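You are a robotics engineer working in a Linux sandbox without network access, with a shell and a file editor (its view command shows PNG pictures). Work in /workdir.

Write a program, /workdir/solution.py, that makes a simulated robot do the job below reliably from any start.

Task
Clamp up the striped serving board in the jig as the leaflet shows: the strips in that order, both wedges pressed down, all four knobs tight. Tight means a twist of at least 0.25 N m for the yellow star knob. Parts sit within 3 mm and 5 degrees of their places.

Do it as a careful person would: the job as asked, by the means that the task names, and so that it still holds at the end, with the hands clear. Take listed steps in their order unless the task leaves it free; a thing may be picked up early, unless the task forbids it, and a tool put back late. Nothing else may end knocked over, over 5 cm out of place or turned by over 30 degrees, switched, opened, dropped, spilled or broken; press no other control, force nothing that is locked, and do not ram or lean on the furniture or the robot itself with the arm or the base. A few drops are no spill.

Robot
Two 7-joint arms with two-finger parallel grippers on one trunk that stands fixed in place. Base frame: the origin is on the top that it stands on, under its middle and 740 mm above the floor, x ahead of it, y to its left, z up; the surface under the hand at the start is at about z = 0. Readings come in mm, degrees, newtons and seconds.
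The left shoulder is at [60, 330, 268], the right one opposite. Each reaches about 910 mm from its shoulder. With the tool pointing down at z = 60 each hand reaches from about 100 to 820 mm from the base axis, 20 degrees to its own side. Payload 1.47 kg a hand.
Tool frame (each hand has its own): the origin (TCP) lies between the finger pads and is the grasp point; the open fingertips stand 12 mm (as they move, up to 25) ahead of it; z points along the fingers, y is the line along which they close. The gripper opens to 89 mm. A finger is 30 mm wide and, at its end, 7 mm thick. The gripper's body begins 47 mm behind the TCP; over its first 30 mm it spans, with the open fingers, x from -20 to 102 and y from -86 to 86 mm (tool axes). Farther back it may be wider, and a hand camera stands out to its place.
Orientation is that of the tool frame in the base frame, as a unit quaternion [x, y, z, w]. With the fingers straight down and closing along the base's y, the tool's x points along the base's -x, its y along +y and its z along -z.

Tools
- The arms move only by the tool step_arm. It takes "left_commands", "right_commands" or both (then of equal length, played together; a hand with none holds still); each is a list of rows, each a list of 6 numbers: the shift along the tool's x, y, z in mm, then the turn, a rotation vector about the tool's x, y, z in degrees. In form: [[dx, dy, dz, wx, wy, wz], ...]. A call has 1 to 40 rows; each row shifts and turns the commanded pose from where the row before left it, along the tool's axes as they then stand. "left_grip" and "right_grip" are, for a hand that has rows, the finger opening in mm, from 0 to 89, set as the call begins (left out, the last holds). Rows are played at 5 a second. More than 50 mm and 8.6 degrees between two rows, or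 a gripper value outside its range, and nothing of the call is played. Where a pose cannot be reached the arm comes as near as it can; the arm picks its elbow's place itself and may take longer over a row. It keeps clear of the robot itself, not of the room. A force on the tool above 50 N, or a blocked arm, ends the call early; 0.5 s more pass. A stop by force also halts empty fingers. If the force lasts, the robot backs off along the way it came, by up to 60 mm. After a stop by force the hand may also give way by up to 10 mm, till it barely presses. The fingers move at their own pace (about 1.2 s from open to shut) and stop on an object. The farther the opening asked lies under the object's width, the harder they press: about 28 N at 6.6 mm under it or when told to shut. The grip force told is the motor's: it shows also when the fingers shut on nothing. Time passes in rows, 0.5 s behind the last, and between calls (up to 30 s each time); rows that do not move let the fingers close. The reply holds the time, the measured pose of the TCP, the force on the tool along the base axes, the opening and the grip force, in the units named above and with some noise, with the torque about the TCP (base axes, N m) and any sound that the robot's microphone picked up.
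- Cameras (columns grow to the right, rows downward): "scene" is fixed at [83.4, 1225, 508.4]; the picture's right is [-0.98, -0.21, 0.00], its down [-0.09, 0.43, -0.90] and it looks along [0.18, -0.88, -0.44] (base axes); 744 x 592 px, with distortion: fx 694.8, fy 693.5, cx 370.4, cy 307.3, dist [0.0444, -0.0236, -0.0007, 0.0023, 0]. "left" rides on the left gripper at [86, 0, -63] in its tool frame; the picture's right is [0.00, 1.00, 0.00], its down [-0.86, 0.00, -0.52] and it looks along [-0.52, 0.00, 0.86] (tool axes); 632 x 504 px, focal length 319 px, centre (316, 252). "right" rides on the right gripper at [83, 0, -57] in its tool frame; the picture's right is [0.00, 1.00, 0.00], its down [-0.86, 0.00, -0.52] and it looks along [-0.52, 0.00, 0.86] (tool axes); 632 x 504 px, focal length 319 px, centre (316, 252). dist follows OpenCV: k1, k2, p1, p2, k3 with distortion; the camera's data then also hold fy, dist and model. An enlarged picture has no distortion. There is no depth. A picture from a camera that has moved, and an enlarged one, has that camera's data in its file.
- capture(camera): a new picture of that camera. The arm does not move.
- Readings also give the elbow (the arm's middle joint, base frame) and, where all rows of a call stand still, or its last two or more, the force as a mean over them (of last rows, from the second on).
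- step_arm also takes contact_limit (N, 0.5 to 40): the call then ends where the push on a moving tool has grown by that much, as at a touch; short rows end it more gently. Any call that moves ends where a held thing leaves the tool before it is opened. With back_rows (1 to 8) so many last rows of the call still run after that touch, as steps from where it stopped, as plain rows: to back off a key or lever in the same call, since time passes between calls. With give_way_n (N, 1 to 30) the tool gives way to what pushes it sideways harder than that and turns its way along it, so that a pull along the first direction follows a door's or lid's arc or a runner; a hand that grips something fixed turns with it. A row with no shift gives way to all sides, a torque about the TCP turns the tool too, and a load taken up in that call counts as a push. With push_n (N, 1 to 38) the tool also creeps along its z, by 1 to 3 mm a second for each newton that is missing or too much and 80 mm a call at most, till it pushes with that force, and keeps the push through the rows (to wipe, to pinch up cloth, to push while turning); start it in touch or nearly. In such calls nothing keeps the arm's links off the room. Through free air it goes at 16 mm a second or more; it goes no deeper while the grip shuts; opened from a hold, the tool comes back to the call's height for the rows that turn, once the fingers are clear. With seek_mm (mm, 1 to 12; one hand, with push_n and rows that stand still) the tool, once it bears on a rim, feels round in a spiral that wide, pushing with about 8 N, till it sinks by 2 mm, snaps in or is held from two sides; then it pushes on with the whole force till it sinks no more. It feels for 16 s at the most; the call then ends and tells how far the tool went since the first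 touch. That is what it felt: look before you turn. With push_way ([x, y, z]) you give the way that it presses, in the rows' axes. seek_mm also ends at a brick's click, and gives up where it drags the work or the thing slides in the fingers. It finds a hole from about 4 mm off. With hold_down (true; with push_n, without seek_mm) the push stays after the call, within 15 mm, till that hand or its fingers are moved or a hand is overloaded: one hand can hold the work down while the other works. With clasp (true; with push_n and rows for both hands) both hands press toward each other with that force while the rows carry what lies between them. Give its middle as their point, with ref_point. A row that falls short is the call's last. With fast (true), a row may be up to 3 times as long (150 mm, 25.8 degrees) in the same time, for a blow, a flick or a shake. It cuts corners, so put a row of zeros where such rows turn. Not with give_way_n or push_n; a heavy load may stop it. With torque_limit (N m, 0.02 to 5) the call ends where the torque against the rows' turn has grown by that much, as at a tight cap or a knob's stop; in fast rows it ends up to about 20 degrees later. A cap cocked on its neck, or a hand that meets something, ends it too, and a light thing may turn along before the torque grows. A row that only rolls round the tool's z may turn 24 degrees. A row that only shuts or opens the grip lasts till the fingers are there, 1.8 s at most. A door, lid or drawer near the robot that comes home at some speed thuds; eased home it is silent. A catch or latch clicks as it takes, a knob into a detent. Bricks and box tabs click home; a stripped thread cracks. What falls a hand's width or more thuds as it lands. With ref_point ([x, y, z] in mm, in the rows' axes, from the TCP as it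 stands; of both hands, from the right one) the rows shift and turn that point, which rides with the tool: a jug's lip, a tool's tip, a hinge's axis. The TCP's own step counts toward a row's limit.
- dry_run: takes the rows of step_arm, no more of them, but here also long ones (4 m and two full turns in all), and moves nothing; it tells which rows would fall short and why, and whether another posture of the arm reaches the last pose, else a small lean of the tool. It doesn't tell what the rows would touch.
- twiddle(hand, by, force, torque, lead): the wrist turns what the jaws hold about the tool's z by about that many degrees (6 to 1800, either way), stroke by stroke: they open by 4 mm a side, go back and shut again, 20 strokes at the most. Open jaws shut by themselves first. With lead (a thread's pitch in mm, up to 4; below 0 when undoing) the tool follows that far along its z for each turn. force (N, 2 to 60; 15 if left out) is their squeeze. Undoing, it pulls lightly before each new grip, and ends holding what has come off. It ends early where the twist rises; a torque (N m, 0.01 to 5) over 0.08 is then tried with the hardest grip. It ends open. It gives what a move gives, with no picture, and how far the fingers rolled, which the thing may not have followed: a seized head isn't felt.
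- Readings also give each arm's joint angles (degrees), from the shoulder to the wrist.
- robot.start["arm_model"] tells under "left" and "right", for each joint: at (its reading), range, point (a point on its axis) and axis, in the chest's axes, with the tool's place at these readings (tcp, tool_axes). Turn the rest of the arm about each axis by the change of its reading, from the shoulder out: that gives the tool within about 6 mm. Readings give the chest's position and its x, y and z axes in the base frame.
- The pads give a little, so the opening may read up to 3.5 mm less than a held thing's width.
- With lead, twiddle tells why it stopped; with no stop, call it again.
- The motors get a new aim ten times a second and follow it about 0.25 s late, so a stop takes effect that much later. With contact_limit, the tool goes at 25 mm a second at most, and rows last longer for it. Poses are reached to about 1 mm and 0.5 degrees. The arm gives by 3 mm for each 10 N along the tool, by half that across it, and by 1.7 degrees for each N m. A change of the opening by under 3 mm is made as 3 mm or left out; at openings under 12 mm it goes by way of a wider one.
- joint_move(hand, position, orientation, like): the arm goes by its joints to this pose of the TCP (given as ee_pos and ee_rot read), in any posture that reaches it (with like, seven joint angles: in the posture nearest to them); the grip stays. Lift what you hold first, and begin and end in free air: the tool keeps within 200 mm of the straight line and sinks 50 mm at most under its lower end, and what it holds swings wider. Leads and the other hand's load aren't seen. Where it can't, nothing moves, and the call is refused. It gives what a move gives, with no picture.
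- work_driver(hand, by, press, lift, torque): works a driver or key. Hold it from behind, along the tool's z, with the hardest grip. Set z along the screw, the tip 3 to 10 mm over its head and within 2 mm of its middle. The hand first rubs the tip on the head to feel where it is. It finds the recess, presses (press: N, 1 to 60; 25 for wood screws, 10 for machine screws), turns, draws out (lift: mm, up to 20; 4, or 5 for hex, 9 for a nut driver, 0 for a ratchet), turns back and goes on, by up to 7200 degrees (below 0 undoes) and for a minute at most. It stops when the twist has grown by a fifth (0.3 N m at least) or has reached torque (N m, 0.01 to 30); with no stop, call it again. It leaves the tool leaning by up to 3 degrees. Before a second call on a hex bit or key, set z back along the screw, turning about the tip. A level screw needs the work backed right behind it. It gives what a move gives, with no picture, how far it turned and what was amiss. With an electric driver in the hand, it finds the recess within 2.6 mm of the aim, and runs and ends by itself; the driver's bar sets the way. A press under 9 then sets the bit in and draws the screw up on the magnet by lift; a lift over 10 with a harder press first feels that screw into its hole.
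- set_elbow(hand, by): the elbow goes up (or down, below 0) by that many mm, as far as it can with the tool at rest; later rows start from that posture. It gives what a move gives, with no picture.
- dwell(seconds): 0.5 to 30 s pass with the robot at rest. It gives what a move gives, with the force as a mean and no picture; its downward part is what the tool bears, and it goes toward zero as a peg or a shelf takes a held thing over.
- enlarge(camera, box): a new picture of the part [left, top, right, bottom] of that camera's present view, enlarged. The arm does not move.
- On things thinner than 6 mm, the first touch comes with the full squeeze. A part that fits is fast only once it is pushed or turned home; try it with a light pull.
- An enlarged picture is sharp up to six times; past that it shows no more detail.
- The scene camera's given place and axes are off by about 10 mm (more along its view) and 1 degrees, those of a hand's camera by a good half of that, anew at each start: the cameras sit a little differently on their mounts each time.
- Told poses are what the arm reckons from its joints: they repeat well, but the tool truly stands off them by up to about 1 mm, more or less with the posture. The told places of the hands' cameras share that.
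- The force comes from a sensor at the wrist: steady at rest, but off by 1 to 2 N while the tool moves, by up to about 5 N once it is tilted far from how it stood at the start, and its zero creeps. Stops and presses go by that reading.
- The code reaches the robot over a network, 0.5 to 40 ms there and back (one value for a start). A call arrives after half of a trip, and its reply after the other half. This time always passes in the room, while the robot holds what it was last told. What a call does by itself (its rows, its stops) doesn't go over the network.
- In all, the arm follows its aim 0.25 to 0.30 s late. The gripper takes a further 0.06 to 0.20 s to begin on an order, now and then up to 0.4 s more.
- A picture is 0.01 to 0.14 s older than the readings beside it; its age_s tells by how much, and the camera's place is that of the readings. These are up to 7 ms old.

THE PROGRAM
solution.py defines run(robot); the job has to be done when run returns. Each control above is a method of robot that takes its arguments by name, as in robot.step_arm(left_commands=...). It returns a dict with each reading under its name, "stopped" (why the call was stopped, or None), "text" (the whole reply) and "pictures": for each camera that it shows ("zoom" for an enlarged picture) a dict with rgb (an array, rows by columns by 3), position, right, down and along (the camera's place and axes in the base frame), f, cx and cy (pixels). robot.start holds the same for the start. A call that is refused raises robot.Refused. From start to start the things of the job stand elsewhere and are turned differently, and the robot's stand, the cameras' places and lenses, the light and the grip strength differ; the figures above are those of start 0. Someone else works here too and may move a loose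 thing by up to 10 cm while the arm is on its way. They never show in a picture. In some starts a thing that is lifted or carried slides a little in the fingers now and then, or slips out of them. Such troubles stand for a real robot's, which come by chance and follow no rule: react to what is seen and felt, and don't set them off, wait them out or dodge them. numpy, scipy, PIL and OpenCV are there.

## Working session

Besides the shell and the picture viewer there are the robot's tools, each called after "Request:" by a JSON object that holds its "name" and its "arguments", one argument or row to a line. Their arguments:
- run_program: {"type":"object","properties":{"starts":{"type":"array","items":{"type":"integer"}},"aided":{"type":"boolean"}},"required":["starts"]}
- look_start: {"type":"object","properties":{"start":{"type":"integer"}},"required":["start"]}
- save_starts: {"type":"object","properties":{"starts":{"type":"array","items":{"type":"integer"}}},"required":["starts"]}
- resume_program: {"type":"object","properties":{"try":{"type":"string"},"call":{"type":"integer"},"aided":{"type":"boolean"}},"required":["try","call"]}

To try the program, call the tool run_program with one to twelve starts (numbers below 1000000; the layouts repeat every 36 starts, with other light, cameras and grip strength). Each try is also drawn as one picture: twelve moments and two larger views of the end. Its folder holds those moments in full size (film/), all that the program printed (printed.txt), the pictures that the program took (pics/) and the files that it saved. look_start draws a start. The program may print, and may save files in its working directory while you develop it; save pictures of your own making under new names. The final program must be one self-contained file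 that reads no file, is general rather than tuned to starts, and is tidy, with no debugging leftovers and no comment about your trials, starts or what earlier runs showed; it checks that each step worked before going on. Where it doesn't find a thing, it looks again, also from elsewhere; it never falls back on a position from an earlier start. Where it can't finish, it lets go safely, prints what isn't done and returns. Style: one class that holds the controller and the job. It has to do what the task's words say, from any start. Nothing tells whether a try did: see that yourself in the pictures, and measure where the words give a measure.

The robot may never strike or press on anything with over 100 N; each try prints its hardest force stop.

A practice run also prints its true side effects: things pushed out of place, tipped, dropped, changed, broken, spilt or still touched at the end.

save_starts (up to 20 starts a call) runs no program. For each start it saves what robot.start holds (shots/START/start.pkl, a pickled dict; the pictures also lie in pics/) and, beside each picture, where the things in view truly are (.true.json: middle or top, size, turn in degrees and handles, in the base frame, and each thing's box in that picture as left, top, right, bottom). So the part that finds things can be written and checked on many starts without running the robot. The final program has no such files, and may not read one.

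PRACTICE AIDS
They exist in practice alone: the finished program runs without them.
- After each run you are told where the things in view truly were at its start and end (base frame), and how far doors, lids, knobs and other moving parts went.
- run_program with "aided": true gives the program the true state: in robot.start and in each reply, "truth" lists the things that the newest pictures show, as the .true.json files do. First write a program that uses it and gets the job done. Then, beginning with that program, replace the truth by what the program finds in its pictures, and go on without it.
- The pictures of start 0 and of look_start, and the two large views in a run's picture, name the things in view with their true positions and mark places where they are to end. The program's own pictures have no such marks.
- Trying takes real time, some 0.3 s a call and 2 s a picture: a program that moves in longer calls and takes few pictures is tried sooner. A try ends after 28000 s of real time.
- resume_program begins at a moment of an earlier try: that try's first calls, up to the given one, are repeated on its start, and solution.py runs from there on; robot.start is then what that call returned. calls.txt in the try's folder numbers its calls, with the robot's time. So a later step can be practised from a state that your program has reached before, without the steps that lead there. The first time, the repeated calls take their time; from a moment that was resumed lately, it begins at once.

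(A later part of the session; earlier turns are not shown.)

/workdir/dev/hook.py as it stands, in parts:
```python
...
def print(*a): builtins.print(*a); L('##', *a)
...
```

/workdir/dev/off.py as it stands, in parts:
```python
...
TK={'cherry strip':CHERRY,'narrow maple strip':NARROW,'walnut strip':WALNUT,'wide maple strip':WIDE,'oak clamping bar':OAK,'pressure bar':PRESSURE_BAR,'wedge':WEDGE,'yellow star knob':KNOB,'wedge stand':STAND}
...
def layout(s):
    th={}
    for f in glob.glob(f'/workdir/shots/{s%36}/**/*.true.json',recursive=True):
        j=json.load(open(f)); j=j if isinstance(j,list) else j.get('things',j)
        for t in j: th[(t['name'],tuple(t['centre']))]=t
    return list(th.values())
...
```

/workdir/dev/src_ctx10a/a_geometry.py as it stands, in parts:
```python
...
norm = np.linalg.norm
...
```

```bash
cd /workdir; cat dev/hook.py; echo ------; cat dev/st.py; echo ------; cat dev/t_uf.py; echo -----; cat dev/ed.py; echo ----; cat dev/lg.sh; echo; cat dev/t_plan.py
```

```text
# ---- development hook (not part of the final program)
import pickle, time, sys, os, traceback, builtins
np.set_printoptions(suppress=True, precision=1, linewidth=200)
_log = open('log.txt', 'w'); _n = [0, 0]; _t0 = time.time()
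def L(*a): builtins.print(*a, file=_log, flush=True)
def print(*a): builtins.print(*a); L('##', *a)
def _who():
    f = sys._getframe(2); out = []
    while f and len(out) < 12:
        if f.f_code.co_name in BoardClamper.__dict__ and f.f_code.co_name not in ('play', 'call', 'work', 'attempt', 'move'): out.append(f.f_code.co_name)
        f = f.f_back
    return '<'.join(out[:4])
_call = BoardClamper.call
def call(self, control, **k):
    if time.time() - _t0 > 5000: print('DEV TIMEOUT'); raise SystemExit
    _n[0] += 1; who = _who(); h = self.hand; err = None
    try: out = _call(self, control, **k)
    except RuntimeError as e: err = e; out = None; L(_n[0], 'EXC', e)
    r = self.state
    if out == 'refused': L(_n[0], 'REFUSED', control, who, k.get('position')); return out
    S = self.state; rows = k.get(h + '_commands', [])
    opts = {a: b for a, b in k.items() if not a.endswith('_commands') and a not in ('camera', 'hand', 'orientation', 'like', 'position', 'ref_point')}
    if control != 'capture':
        extra = ' | '.join(l for l in r['text'].split('\n') if not l.startswith(('left_', 'right_', 'chest', 'time_s', 'left joints', 'right joints', 'stopped', 'stops so')))
        L(_n[0], '%.0f/%.0f' % (S['time_s'], time.time() - _t0), h[0], control[:4], who, len(rows), opts or '', 'p', S[h + '_ee_pos'], 'F', S[h + '_contact_force'], 'T%.2f,%.2f,%.2f' % tuple(S[h + '_torque']), 'o', S[h + '_opening'], 'q', np.int32(S[h + '_joint angles']), (r.get('stopped') or '')[:110], extra[:250])
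    if err: raise err
    return out
BoardClamper.call = call
_look = BoardClamper.look
def look(self):
    v = _look(self); _n[1] += 1; v.n = _n[0]; os.makedirs('v', exist_ok=True)
    L(_n[0], 'LOOK', sys._getframe(1).f_code.co_name, sys._getframe(2).f_code.co_name)
    cv2.imwrite('v/%04d.png' % v.n, v.rgb[..., ::-1])
    lite = lambda P: [(KINDS.index(p.kind), p.frame) for p in P]
    pickle.dump(dict(tool=v.tool, mount=self.arms[self.hand].mount, told=v.told, joints=v.joints, zeros=self.arms[self.hand].zeros, hand=self.hand, opening=v.opening, jig=self.jig, loose=lite(self.loose), placed=lite(self.placed),
                     load=self.load and (KINDS.index(self.load.kind), self.load.held), who=sys._getframe(1).f_code.co_name + '<' + sys._getframe(2).f_code.co_name, truth=self.state.get('truth')), open('v/%04d.pkl' % v.n, 'wb'))
    return v
BoardClamper.look = look
_fit = fit_part
def fit_part(kind, frame, *a, **k):
    f = _fit(kind, frame, *a, **k); who = sys._getframe(1).f_code.co_name
    if who in ('take', 'check'): L('   fit', who, kind.name, '%.2f %.2f' % (f.score, f.agreement), untwist(inv(frame) @ f.frame))
    return f
_sh = sharpest_step
def sharpest_step(*a):
    r = _sh(*a); L('   step %.2f' % r); return r
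def _wrap(name, show):
    old = getattr(BoardClamper, name)
    def new(self, *a, **k):
        j = self.jig; r = old(self, *a, **k); L('  ', name, show(self, r, j, *a)); return r
    setattr(BoardClamper, name, new)
_ls = lambda s: ' '.join('%s(%.0f,%.0f,%.0f%s)' % (p.kind.name[:4] * (p.kind is not STAND) or 'STND', *p.frame[:3, 3], ' up%.1f' % p.frame[2, 2] if p.kind is KNOB and p.frame[2, 2] < .98 else '') for p in s.loose)
_wrap('track_jig', lambda s, r, j, *a: (r, untwist(inv(j) @ s.jig)[[0, 1, 5]]))
_wrap('calibrate', lambda s, r, j, *a: (untwist(s.arms[s.hand].mount), untwist(s.jig)[[0, 1, 5]], s.arms[s.hand].zeros * 10))
_wrap('survey', lambda s, r, j, *a: (_ls(s), [k.name for k in s.missing(KINDS)], untwist(s.room[0][0] @ shift(-100, 0, -152.5) @ turn(y=-24))))
_wrap('inspect', lambda s, r, j, *a: _ls(s))
_wrap('take', lambda s, r, j, *a: untwist(s.load.held))
_wrap('tighten', lambda s, r, j, *a: (a, '%.1f' % r))
_wrap('feel', lambda s, r, j, *a: '%.1f' % r)
_wrap('plan', lambda s, r, j, *a: (r.part.kind.name, r.part.frame[:3, 3], r.hand, round(float(r.cost), 1), 'direct' if hasattr(r, 'twin') else r.spot[:3, 3] if hasattr(r, 'spot') else 'aside', untwist(r.part.kind.grasps.frame[r.grasp])))
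_att = BoardClamper.attempt
def attempt(self, name, step, *a):
    L('==== %s %s call %d' % (name, a, _n[0]))
    lite = lambda P: [dict(vars(p), kind=KINDS.index(p.kind)) for p in P]
    pickle.dump(dict(start=self.robot.start, hand=self.hand, jig=self.jig, arms=self.arms, room=self.room, loose=lite(self.loose), placed=lite(self.placed), k=self._k, knobs=self.knobs, n=_n[0], setbacks=self.setbacks), open('state_%d.pkl' % _n[0], 'wb'))
    self._k += 1
    if STOP is not None and self._k > STOP: raise SystemExit
    return _att(self, name, step, *a)
BoardClamper.attempt = attempt
def run(robot):
    class R:
        def __getattr__(s, n): return getattr(robot, n)
        def dry_run(s, **k):
            _n[0] += 1; r = robot.dry_run(**k); L(_n[0], 'dry', r['text'][:330].replace('\n', ' ')); return r
    r = R(); st = None
    if RESUME.endswith('.pkl'):
        st = pickle.load(open(RESUME, 'rb')); r.start = st['start']; _n[0] = int(RESUME.split('_')[-1][:-4])
    c = BoardClamper(r); c._k = 0
    if st:
        c.state.update(robot.start); c._k = st['k']
        for a in ('hand', 'jig', 'arms', 'room', 'knobs', 'setbacks'): setattr(c, a, st.get(a, getattr(c, a)))
        for h in st.get('mounts', ()): c.arms[h].mount = st['mounts'][h]
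        for a in ('loose', 'placed'): setattr(c, a, [Record(**dict(p, kind=KINDS[p['kind']])) for p in st[a]])
        steps = c.steps()[st['k']:]; c.steps = lambda: steps
    try: c.work()
    except SystemExit: pass
    except Exception: print(traceback.format_exc())
    L('END', time.time() - _t0)
if INJECT:
    _due = [None]; _take = BoardClamper.take; _call2 = BoardClamper.call; _rng = []; _drops = []
    def take(self, part, number):
        if not _rng: _rng.append(np.random.default_rng([INJECT, int(abs(self.jig[:2, 3]).sum() * 100)]))
        _take(self, part, number); k = self.load.kind
        chance = 0.55 if k is WEDGE else 0.5 if k is KNOB else 0.4 if k is PRESSURE_BAR else 0.3 if k is OAK else 0.15
        if len(self.loads) == 1 and _drops.count(k.name) < 2 and len(_drops) < 7 and _rng[0].random() < chance: _due[0] = int(_rng[0].integers(1, 5))
    def call(self, control, **k):
        if _due[0] is not None and control != 'capture':
            _due[0] -= 1
            if _due[0] < 0 and self.load and self.tool()[2, 3] < 190:
                _due[0] = None; load = self.loads.pop(self.hand); _drops.append(load.kind.name)
                _call2(self, 'step_arm', **{self.hand + '_commands': [STILL], self.hand + '_grip': load.width + 6.0})
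                raise RuntimeError('INJECTED drop')
            if not self.load: _due[0] = None
        return _call2(self, control, **k)
    BoardClamper.take = take; BoardClamper.call = call
------
"""offline controller from a saved state: from_state(run, call)"""
exec(open('/workdir/dev/off.py').read())
class Fake:
    Refused=ValueError
def from_state(run,call):
    st=pickle.load(open(f'/workdir/runs/{run}/state_{call}.pkl','rb')); r=Fake(); r.start=st['start']; c=BoardClamper(r)
    for a in ('hand','jig','arms','room','knobs','setbacks'): setattr(c,a,st[a])
    for a in ('loose','placed'): setattr(c,a,[Record(**dict(p,kind=KINDS[p['kind']])) for p in st[a]])
    for h in HANDS:
        T=c.parking(h); c.state[h+'_ee_pos']=T[:3,3]; c.state[h+'_ee_rot']=Rotation.from_matrix(T[:3,:3]).as_quat(); c.state[h+'_joint angles']=inverse(c.arms[h],T)[0][0]
    return c
------
"""wedge lying: single-view scores of the usual and the flat-face-down rest"""
exec(open('/workdir/dev/sv.py').read().split("if __name__")[0])
rows=[]
for run in sys.argv[1:]:
    for f in sorted(glob.glob(run+'/v/*.pkl')):
        n=int(f[-8:-4]); d=pickle.load(open(f,'rb'))
        if d['who'] not in ('look_at<inspect','take<new') or d['load']: continue
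        for t in d['truth'] or []:
            if t['name']!='wedge' or t['centre'][2] not in (7,11): continue
            c=np.array(t['centre']); cam=d['tool']@d['mount']; loc=moved(inv(cam),c)
            if loc[2]>290 or norm(loc[:2])/loc[2]>.45 or loc[2]<0: continue
            v=logged(run,n)[0]
            cov=carried(d['jig'],JIG)+[b for k,T in d['loose']+d['placed'] if norm(T[:2,3]-c[:2])>15 for b in carried(T,KINDS[k].boxes)]
            out=[max((fit_part(WEDGE,shift(*c[:2])@turn(z=t['yaw']+a)@r,[v],cov,14) for a in (0,180)),key=lambda f:f.score) for r in WEDGE.rests[:2]]
            e=moved(inv(out[0].frame),cam[:3,3]); e/=norm(e)
            rows.append((run[5:],n,d['who'][:4],t['centre'][2],loc[2],abs(e[0]),e[2],out[0].score,out[1].score))
pickle.dump(rows,open('/tmp/uf.pkl','wb'))
for who in ('look','take'):
  for lo,hi in ((0,.15),(.15,.3),(.3,.5),(.5,1)):
    D=np.array([r[7]-r[8] for r in rows if r[2]==who and r[3]==7 and lo<=r[5]<hi and r[7]>.7])
    if len(D): print(who,lo,hi,len(D),np.percentile(D,(0,10,50,90)))
for r in rows:
    if r[3]==11: print(r[:4],np.array(r[4:]))
-----
def sub(f,old,new,n=1):
    f='/workdir/src/'+f+'.py' if '/' not in f else f
    s=open(f).read(); assert old in s,(f,old[:60]); open(f,'w').write(s.replace(old,new) if n==0 else s.replace(old,new,n))
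def between(f,a,b,new):
    f='/workdir/src/'+f+'.py' if '/' not in f else f
    s=open(f).read(); i=s.index(a); j=s.index(b,i); open(f,'w').write(s[:i]+new+s[j:])
----
#!/bin/bash
# lg.sh run from to [all]
F='reach<travel\|LOOK'; [ -n "$4" ] && F='zzzz'
sed -n "$2,$3p" /workdir/runs/$1/log.txt | grep -v "$F" | sed 's/step //; s/stopped in row/SR/; s/the force on the tool changed by as much as was asked.*/TOUCH/; s/; the commanded pose is now the measured one//; s/  */ /g; s/, /,/g; s/_limit//; s/\(\.[0-9]\)[0-9]\{3,\}/\1/g' | cut -c1-${W:-230}

"""offline: plan every layout from its true places"""
exec(open('/workdir/dev/off.py').read())
class Fake:
    Refused=ValueError
    def __init__(s,n): s.start=pickle.load(open(f'/workdir/shots/{n}/start.pkl','rb'))
def world(n):
    c=BoardClamper(Fake(n)); L=layout(n); j=[t for t in L if t['name']=='clamping jig'][0]
    c.jig=shift(*j['centre'][:2])@turn(z=j['yaw'])
    c.room=leaflet_boxes(shift(595,c.jig[1,3]))+carried(shift(y=c.jig[1,3]),BEYOND)
    c.loose=[Record(kind=TK[t['name']],frame=true_pose(t),distance=0) for t in L if t['name'] in TK]
    for h in HANDS:
        T=c.parking(h); c.state[h+'_ee_pos']=T[:3,3]; c.state[h+'_ee_rot']=Rotation.from_matrix(T[:3,:3]).as_quat(); c.state[h+'_joint angles']=inverse(c.arms[h],T)[0][0]
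    return c
def goals():
    G=[];b=FENCE
    for k in STRIPS: b-=k.size[1]; g=shift(0,b+k.size[1]/2,40.5); G.append((k,shift(y=-18)@g,g))
    g=shift(0,b-10,40); G.append((PRESSURE_BAR,shift(y=-6)@g,g))
    G+=[(WEDGE,shift(x,-79.5,62),shift(x,-78.5,58)) for x in GUIDES]
    G+=[(OAK,)+(shift(x,0,62)@turn(z=90),)*2 for x in(-96,96)]
    G+=[(KNOB,shift(*s,90),shift(*s,82)) for s in STUDS]
    return G
if __name__=='__main__':
  for n in list(map(int,sys.argv[1:])) or range(36):
    c=world(n); out=[]; t0=time.time()
    for k,g,end in goals():
        if not any(p.kind is k for p in c.loose): out.append('-')
        else:
            try:
                p=c.plan(k,g); c.hand=p.hand; c.forget(p.part)
                T=p.part.frame@k.grasps.frame[p.grasp]; tilt=np.degrees(np.arccos(-min(1,T[2,2]) if T[2,2]>-1 else 1))
                out.append('%s%s%.0f'%(p.hand[0],'' if hasattr(p,'twin') else 'RELAY' if hasattr(p,'spot') else 'ASIDE',p.cost)+('/%.0f'%tilt if tilt>1 else ''))
            except RuntimeError: out.append('FAIL%s%s'%(k.name,[p.frame[:2,3].tolist() for p in c.loose if p.kind is k]))
        c.placed.append(Record(kind=k,frame=c.jig@end))
    print(n,' '.join(out),'%.0fs'%(time.time()-t0),flush=True)
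```

```bash
cd /workdir; grep -n "KNOB = part_kind" -A8 dev/src_ctx8a/c_things.py
```

```text
116:KNOB = part_kind(
117-    "knob", "yellow", 4, post(0, 0, 18, (-3, 11)) + post(0, 0, 10.5, (-11, -3)),
118-    [turn(x=a) for a in (0, 90, 180, 50, -50)], [turn(z=a) for a in range(0, 360, 72)],
119-    [(turn(z=a + skew) @ shift(aside), 35.5 + skew / 18, skew / 5 + abs(aside) / 2)
120-     for a in range(0, 360, 72) for skew in (0, 18) for aside in (0, -7, 7)], knob_solids())
121-STAND = part_kind("wedge stand", "oak", 1, [block((-50, 50), (-22, 22), (-15, 15))],
122-                  [shift()], [shift(), turn(z=180)], [])
123-PARTS = (CHERRY, NARROW, WALNUT, WIDE, OAK, PRESSURE_BAR, WEDGE, KNOB)
124-KINDS = PARTS + (STAND,)
```

```bash
cd /workdir; for r in 029_start3 023_start6 024_start3; do echo == $r; grep -n "plan ('knob\|^## \|   take " runs/$r/log.txt | tail -22 | cut -c1-200; done; for r in 038_start3 038_start6; do echo == $r;  grep -n "plan ('knob\|^## \|   take " runs/$r/log.txt | tail -24 | cut -c1-200; done
```

```text
== 029_start3
506:   take [-12.6   0.   25.2 -79.9  79.9 -61.7]
532:   take [  12.9   -0.    39.1 -100.7 -100.7   41.9]
585:   take [ -44.9    0.    19.5   -0.  -179.7   -0. ]
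626:   take [ -44.9   -0.    19.6 -180.    -0.    -0.2]
653:   plan ('knob', array([138.9, -16.8,  11. ]), 'left', 0.7, 'direct', array([   0. ,   -0. ,   18.3,  105.8, -145.6,   -0. ]))
668:   plan ('knob', array([140.9, -17.1,  11.3]), 'left', 0.1, 'direct', array([ -0. ,  -0. ,  18.3, 105.8, 145.6,   0. ]))
679:   take [  1.2  -0.   18.6 105.7 145.4   0.2]
715:   plan ('knob', array([156.5, 119.3,  11. ]), 'left', 8.8, 'direct', array([ -6.7,  -2.2,  18.2, 177.8,  28.2,   0. ]))
723:   plan ('knob', array([158.8, 311. ,  11. ]), 'left', inf, 'direct', array([  0. ,   0. ,  18.3, 180. ,   0. ,   0. ]))
734:   plan ('knob', array([ 54.4, 153.4,  11. ]), 'left', inf, 'direct', array([  0. ,   0. ,  18.3, 180. ,   0. ,   0. ]))
742:   plan ('knob', array([156.4, 119.8,  11.3]), 'right', 3.0, array([340. , -60.7,  11. ]), array([   0. ,   -0. ,   18.3,   55.6, -171.2,   -0. ]))
761:   take [ -0.1   0.   18.  -55.6 171.2  -0. ]
771:   plan ('knob', array([340. , -60.7,  11. ]), 'left', 0.6, 'direct', array([   0. ,   -0. ,   18.3,   55.6, -171.2,   -0. ]))
786:   plan ('knob', array([340.7, -60.9,  11.1]), 'left', 0.0, 'direct', array([  0. ,   0. ,  18.3, 171.2, -55.6,  -0. ]))
796:   take [  0.2  -0.   18.8 171.2 -55.6  -0. ]
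864:   plan ('knob', array([ 55.7, 153.8,  11.3]), 'right', 0.6, 'direct', array([ -0. ,   0. ,  18.3, 171.2,  55.6,   0. ]))
883:   take [  -0.2   -0.    19.  -171.2  -55.6    0. ]
918:   plan ('knob', array([159.6, 309.9,  11.3]), 'left', 11.2, array([190. , 149.7,  11. ]), array([-17.9, -13. ,  26.2, -46.7, 143.6,  12.5]))
936:   take [  -5.7   -0.    35.    46.7 -143.7  -12.5]
946:   plan ('knob', array([190. , 149.7,  11. ]), 'right', 0.6, 'direct', array([ -0. ,   0. ,  18.3, 145.6, 105.8,   0. ]))
961:   plan ('knob', array([189.4, 150. ,  11.4]), 'right', 0.0, 'direct', array([ -0. ,   0. ,  18.3, 145.6, 105.8,   0. ]))
971:   take [   0.2   -0.    17.8 -145.5 -105.7    0.3]
== 023_start6
633:   plan ('knob', array([212.4,  73.2,  10.5]), 'right', 0.0, 'direct', array([   0. ,   -0. ,   18.3,   55.6, -171.2,   -0. ]))
643:   take [  -0.5    0.    18.2   55.6 -171.2   -0. ]
678:   plan ('knob', array([175.6, -60.2,  11. ]), 'right', 0.2, 'direct', array([   0. ,    0. ,   18.3,  145.6, -105.8,   -0. ]))
689:   plan ('knob', array([175.9, -61.2,  10.6]), 'right', 0.2, 'direct', array([   0. ,   -0. ,   18.3,  105.8, -145.6,   -0. ]))
701:   take [  -0.5    0.    18.7 -105.7  145.5   -0.2]
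774:   plan ('knob', array([ 82.7, -73. ,  11. ]), 'right', 0.8, 'direct', array([ -0. ,   0. ,  18.3, 171.2,  55.6,   0. ]))
785:   plan ('knob', array([ 83.1, -73.6,  10.7]), 'right', 0.8, 'direct', array([ -0. ,  -0. ,  18.3,   0. , 180. ,   0. ]))
796:   take [ -0.   -0.   17.8   0.  179.8   0. ]
833:   plan ('knob', array([  51.6, -249.1,   11. ]), 'left', inf, 'direct', array([  0. ,   0. ,  18.3, 180. ,   0. ,   0. ]))
839:## Looking from elsewhere: there is no way there.
843:   plan ('knob', array([  52.8, -248.5,   11. ]), 'left', 16.7, array([190. , -89.4,  11. ]), array([-11.1,  -0. ,  19.3,   0. , 150. ,   0. ]))
860:## Starting a knob: the arm fell short.
868:   plan ('knob', array([  52.5, -248.3,   11. ]), 'left', inf, 'direct', array([  0. ,   0. ,  18.3, 180. ,   0. ,   0. ]))
877:   plan ('knob', array([  52.4, -247.9,   11. ]), 'left', 21.2, array([190. , -29.4,  11. ]), array([-10.6,  -7.7,  22.8, -46.7, 143.6,  12.5]))
881:## Starting a knob: there is no way there.
887:   plan ('knob', array([  52.4, -247.9,   11. ]), 'left', 21.3, array([190. ,   0.6,  11. ]), array([-12.3,   8.9,  26.2,  46.7, 143.6, -12.5]))
890:## Starting a knob: there is no way there.
896:   plan ('knob', array([  52.4, -247.9,   11. ]), 'right', 21.9, array([190. , -29.4,  11. ]), array([-15.1,  -0. ,  26.2,   0. , 150. ,   0. ]))
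915:   take [  -0.4    0.    30.8   -0.  -150.1   -0. ]
925:   plan ('knob', array([190. , -29.4,  11. ]), 'right', 0.0, 'direct', array([ -0. ,   0. ,  18.3, 171.2,  55.6,   0. ]))
933:   plan ('knob', array([192. , -12.8,  10.6]), 'right', 0.0, 'direct', array([ -0. ,  -0. ,  18.3,   0. , 180. ,   0. ]))
943:   take [  0.1  -0.   19.9   0.  179.9   0. ]
== 024_start3
779:   plan ('knob', array([ 55.9, 153.9,  11.3]), 'right', 3.0, array([340. , -59.8,  11. ]), array([ -0. ,  -0. ,  18.3,   0. , 180. ,   0. ]))
801:   take [ -0.1  -0.   18.7   0.  179.9   0. ]
811:   plan ('knob', array([340. , -59.8,  11. ]), 'left', 0.6, 'direct', array([ -0. ,  -0. ,  18.3,  55.6, 171.2,   0. ]))
826:   plan ('knob', array([341.3, -58. ,  11.2]), 'left', 0.0, 'direct', array([ -0. ,   0. ,  18.3, 145.6, 105.8,   0. ]))
836:   take [ -0.4  -0.   18.2 145.6 105.8   0. ]
904:   plan ('knob', array([156.6, 119.9,  11. ]), 'right', 0.6, 'direct', array([  0. ,   0. ,  18.3, 180. ,   0. ,   0. ]))
922:   take [   0.5   -0.    17.8 -180.    -0.    -0.5]
963:   plan ('knob', array([159.6, 309.8,  11.4]), 'left', 16.2, array([310. , -60.5,  11. ]), array([   3.4,  -10.6,   19.3, -128.5,   93.3,   34.4]))
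976:## Starting a knob: the arm fell short.
984:   plan ('knob', array([159.6, 309.8,  11.4]), 'left', 18.2, array([310. , -60.5,  11. ]), array([   3.4,  -10.6,   19.3, -128.5,   93.3,   34.4]))
990:## Starting a knob: the arm fell short.
997:   plan ('knob', array([159.6, 309.8,  11.4]), 'left', 19.4, array([310. , -60.5,  11. ]), array([-18.6,   0. ,  18.6, 166.3,  -0. ,  68.9]))
1002:## Starting a knob: the arm fell short.
1009:   plan ('knob', array([159.6, 309.8,  11.4]), 'left', 20.2, array([310. , -60.5,  11. ]), array([   3.4,  -10.6,   19.3, -128.5,   93.3,   34.4]))
1016:## Starting a knob: the arm fell short.
1024:   plan ('knob', array([159.6, 309.8,  11.4]), 'left', 21.4, array([310. , -60.5,  11. ]), array([-18.6,   0. ,  18.6, 166.3,  -0. ,  68.9]))
1029:## Starting a knob: the arm fell short.
1035:   plan ('knob', array([159.6, 309.8,  11.4]), 'left', 22.2, array([310. , -60.5,  11. ]), array([   3.4,  -10.6,   19.3, -128.5,   93.3,   34.4]))
1041:## Starting a knob: the arm fell short.
1049:   plan ('knob', array([159.6, 309.8,  11.4]), 'left', 23.4, array([310. , -60.5,  11. ]), array([-18.6,   0. ,  18.6, 166.3,  -0. ,  68.9]))
1054:## Starting a knob: the arm fell short.
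1055:## Not done: starting a knob; running a knob down; running a knob down; pressing a wedge again; pressing a wedge again; tightening a knob; tightening a knob; tightening a knob; tightening a knob
== 038_start3
1134:   plan ('knob', array([160.5, 119.2,  11.1]), 'right', 0.0, 'direct', array([   0. ,    0. ,   18.3,  145.6, -105.8,   -0. ]))
1144:   take [   0.    -0.    18.3  145.6 -105.8   -0. ]
1180:   plan ('knob', array([159.6, 310.5,  11. ]), 'left', inf, 'direct', array([  0. ,   0. ,  18.3, 180. ,   0. ,   0. ]))
1192:   plan ('knob', array([158.1, 310.3,  11.2]), 'left', 23.5, array([190. , 149.5,  11. ]), array([ -9. ,   6.6,  22.3,  46.7, 143.6, -12.5]))
1205:## Starting a knob: the arm fell short.
1213:   plan ('knob', array([158.1, 310.3,  11.2]), 'left', 27.5, array([190. , 149.5,  11. ]), array([-12.8,   9.3,  18.8, 147.3, -47.8,  61. ]))
1219:## Starting a knob: the arm fell short.
1226:   plan ('knob', array([158.1, 310.3,  11.2]), 'left', inf, 'direct', array([  0. ,   0. ,  18.3, 180. ,   0. ,   0. ]))
1227:## Starting a knob: neither hand gets there.
1232:   plan ('knob', array([158.1, 310.3,  11.2]), 'left', inf, 'direct', array([  0. ,   0. ,  18.3, 180. ,   0. ,   0. ]))
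1233:## Starting a knob: neither hand gets there.
1238:   plan ('knob', array([158.1, 310.3,  11.2]), 'left', inf, 'direct', array([  0. ,   0. ,  18.3, 180. ,   0. ,   0. ]))
1239:## Starting a knob: neither hand gets there.
1244:   plan ('knob', array([158.1, 310.3,  11.2]), 'left', inf, 'direct', array([  0. ,   0. ,  18.3, 180. ,   0. ,   0. ]))
1245:## Starting a knob: neither hand gets there.
1250:   plan ('knob', array([158.1, 310.3,  11.2]), 'left', inf, 'direct', array([  0. ,   0. ,  18.3, 180. ,   0. ,   0. ]))
1251:## Starting a knob: neither hand gets there.
1256:   plan ('knob', array([158.1, 310.3,  11.2]), 'left', inf, 'direct', array([  0. ,   0. ,  18.3, 180. ,   0. ,   0. ]))
1257:## Starting a knob: neither hand gets there.
1262:   plan ('knob', array([158.1, 310.3,  11.2]), 'left', inf, 'direct', array([  0. ,   0. ,  18.3, 180. ,   0. ,   0. ]))
1263:## Starting a knob: neither hand gets there.
1268:   plan ('knob', array([158.1, 310.3,  11.2]), 'left', inf, 'direct', array([  0. ,   0. ,  18.3, 180. ,   0. ,   0. ]))
1269:## Starting a knob: neither hand gets there.
1270:## Not done: starting a knob; running a knob down; running a knob down; pressing a wedge again; pressing a wedge again; tightening the knobs
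== 038_start6
1081:   plan ('knob', array([191.6,  38.3,  11. ]), 'right', 0.3, 'direct', array([  0. ,   0. ,  18.3, 180. ,   0. ,   0. ]))
1087:   plan ('knob', array([191.3,  37.7,  11.4]), 'right', 0.3, 'direct', array([   0. ,    0. ,   18.3,  145.6, -105.8,   -0. ]))
1097:   take [  -0.4   -0.    17.5 -145.4  105.7   -0.5]
1135:   plan ('knob', array([  52.1, -248.2,   10.9]), 'left', inf, 'direct', array([  0. ,   0. ,  18.3, 180. ,   0. ,   0. ]))
1136:## Starting a knob: neither hand gets there.
1142:   plan ('knob', array([  52.1, -248.2,   10.9]), 'left', inf, 'direct', array([  0. ,   0. ,  18.3, 180. ,   0. ,   0. ]))
1143:## Starting a knob: neither hand gets there.
1148:   plan ('knob', array([  52.1, -248.2,   10.9]), 'left', inf, 'direct', array([  0. ,   0. ,  18.3, 180. ,   0. ,   0. ]))
1149:## Starting a knob: neither hand gets there.
1154:   plan ('knob', array([  52.1, -248.2,   10.9]), 'left', inf, 'direct', array([  0. ,   0. ,  18.3, 180. ,   0. ,   0. ]))
1155:## Starting a knob: neither hand gets there.
1160:   plan ('knob', array([  52.1, -248.2,   10.9]), 'left', inf, 'direct', array([  0. ,   0. ,  18.3, 180. ,   0. ,   0. ]))
1161:## Starting a knob: neither hand gets there.
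1166:   plan ('knob', array([  52.1, -248.2,   10.9]), 'left', inf, 'direct', array([  0. ,   0. ,  18.3, 180. ,   0. ,   0. ]))
1167:## Starting a knob: neither hand gets there.
1172:   plan ('knob', array([  52.1, -248.2,   10.9]), 'left', inf, 'direct', array([  0. ,   0. ,  18.3, 180. ,   0. ,   0. ]))
1173:## Starting a knob: neither hand gets there.
1178:   plan ('knob', array([  52.1, -248.2,   10.9]), 'left', inf, 'direct', array([  0. ,   0. ,  18.3, 180. ,   0. ,   0. ]))
1179:## Starting a knob: neither hand gets there.
1184:   plan ('knob', array([  52.1, -248.2,   10.9]), 'left', inf, 'direct', array([  0. ,   0. ,  18.3, 180. ,   0. ,   0. ]))
1185:## Starting a knob: neither hand gets there.
1190:   plan ('knob', array([  52.1, -248.2,   10.9]), 'left', inf, 'direct', array([  0. ,   0. ,  18.3, 180. ,   0. ,   0. ]))
1191:## Starting a knob: neither hand gets there.
1192:## Not done: starting a knob; running a knob down; running a knob down; pressing a wedge again; pressing a wedge again; tightening the knobs
```

```bash
cd /workdir; cat dev/off.py; python3 - <<'E'
exec(open('/workdir/dev/off.py').read())
for n in range(36):
    L=layout(n)
    out=[]
    for t in L:
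        if t['name'] in TK:
            c=np.array(t['centre'][:2])
            d=min(norm(c-(60,s*330)) for s in (1,-1))
            if d<150 or norm(c)<130: out.append('%s(%d,%d) d%.0f m%.0f'%(t['name'][:10],*c,d,norm(c)))
    print(n,out)
E
```

```text
"""offline helpers: exec the source pieces, load saved views"""
import glob,pickle,sys,time,numpy as np
np.set_printoptions(suppress=True,precision=2,linewidth=170)
SRC=''.join(open(f).read() for f in sorted(glob.glob('/workdir/src/[a-z]_*.py')))
exec(compile(SRC,'solution_src','exec'),globals())
TK={'cherry strip':CHERRY,'narrow maple strip':NARROW,'walnut strip':WALNUT,'wide maple strip':WIDE,'oak clamping bar':OAK,'pressure bar':PRESSURE_BAR,'wedge':WEDGE,'yellow star knob':KNOB,'wedge stand':STAND}
def true_pose(t):
    k=TK[t['name']]; c=np.array(t['centre']); a=t['yaw']
    if k is OAK: a+=90
    if k is PRESSURE_BAR: c=c-[0,0,10]
    T=shift(*c)@turn(z=a)@turn(x=t['tilt'] if k is WEDGE else 0)
    if k in (CHERRY,NARROW,WALNUT,WIDE) and T[2,3]==13: T[2,3]=12.5
    return T
def truth_of(V):
    th={}
    for v in V:
        for t in v['truth'] or []: th[(t['name'],tuple(t['centre']))]=t
    return list(th.values())
STARTS=(4,6,11,13,15,16,24,27,32,34)
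def load(s): return pickle.load(open(f'/workdir/runs/008_start{s}/views.pkl','rb'))
def calibrated(s):
    """views with mounts fitted on all of a start's pictures"""
    C=pickle.load(open('/workdir/dev/mounts.pkl','rb')); V=load(s); out=[]; jig=None
    for h in HANDS:
        vs=[make_view(v['pic'],v['tool'],C[s,h],v['opening']) for v in V if v['hand']==h]
        jig,m,n=fit_screws(vs,C[s,h,'jig'],C[s,h],6)
        for w,v in zip(vs,[v for v in V if v['hand']==h]): w.tag=v['tag']; w.hand=h
        out+=vs
    return out,jig,truth_of(V)
import json
def layout(s):
    th={}
    for f in glob.glob(f'/workdir/shots/{s%36}/**/*.true.json',recursive=True):
        j=json.load(open(f)); j=j if isinstance(j,list) else j.get('things',j)
        for t in j: th[(t['name'],tuple(t['centre']))]=t
    return list(th.values())
def draw(v,fits,scale=2,covers=[]):
    im=cv2.resize(v.rgb[...,::-1],None,fx=scale,fy=scale,interpolation=cv2.INTER_CUBIC)
    for k,T in fits:
        p,n,_=silhouette(k,T,v,box_planes(own_hand(v)+covers))
        for u in (project(v,p)+.5)*scale-.5: cv2.circle(im,tuple(int(round(x*16)) for x in u),16,(255,255,0),-1,cv2.LINE_AA,4)
    return im
0 ['wedge(104,-1) d332 m104']
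1 []
2 ['yellow sta(101,194) d142 m219']
3 ['yellow sta(160,310) d102 m349']
4 ['yellow sta(169,349) d111 m388']
5 ['yellow sta(163,268) d120 m314', 'yellow sta(179,342) d120 m386']
6 ['wedge(139,-204) d149 m247', 'yellow sta(53,-248) d82 m254']
7 ['wedge(128,229) d122 m262']
8 ['yellow sta(193,278) d143 m338']
9 ['wedge(110,-192) d147 m221', 'yellow sta(77,61) d270 m98']
10 ['yellow sta(131,221) d130 m257', 'yellow sta(77,66) d265 m101']
11 ['narrow map(98,218) d118 m239', 'yellow sta(178,-324) d118 m370']
12 ['yellow sta(101,199) d137 m223', 'yellow sta(180,241) d149 m301']
13 ['wedge(77,-94) d237 m122']
14 ['yellow sta(115,237) d108 m263']
15 ['yellow sta(101,-24) d309 m104']
16 ['yellow sta(60,204) d126 m213']
17 ['wedge(200,-277) d150 m342', 'yellow sta(189,289) d135 m345', 'yellow sta(116,22) d313 m118']
18 ['wedge(25,-125) d208 m127', 'wedge(118,34) d302 m123', 'yellow sta(187,-363) d131 m408']
19 ['wedge(146,-263) d109 m301', 'yellow sta(188,311) d129 m363']
20 ['wedge(206,362) d149 m417', 'yellow sta(191,284) d139 m342']
21 ['wedge(144,256) d112 m294']
22 ['yellow sta(193,339) d133 m390']
23 ['wedge(112,26) d308 m115']
24 ['wedge(202,-342) d143 m397', 'wedge(139,-238) d121 m276', 'yellow sta(86,195) d137 m213']
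25 ['yellow sta(84,0) d331 m84']
26 ['wedge(105,210) d128 m235', 'yellow sta(118,25) d310 m121']
27 ['yellow sta(150,403) d116 m430']
28 ['wedge(80,81) d250 m114', 'yellow sta(108,192) d146 m220', 'yellow sta(119,-41) d295 m126']
29 ['yellow sta(75,-67) d263 m101']
30 ['wedge(205,-317) d146 m378', 'yellow sta(184,335) d124 m382']
31 ['wedge(129,-235) d117 m268', 'yellow sta(202,316) d143 m375']
32 ['walnut str(95,75) d257 m121', 'narrow map(121,230) d117 m260']
33 ['wedge(199,-339) d139 m393', 'yellow sta(64,69) d261 m94', 'yellow sta(121,-226) d121 m256']
34 ['yellow sta(178,422) d150 m458', 'yellow sta(174,263) d132 m315']
35 ['yellow sta(104,-48) d285 m115']
```

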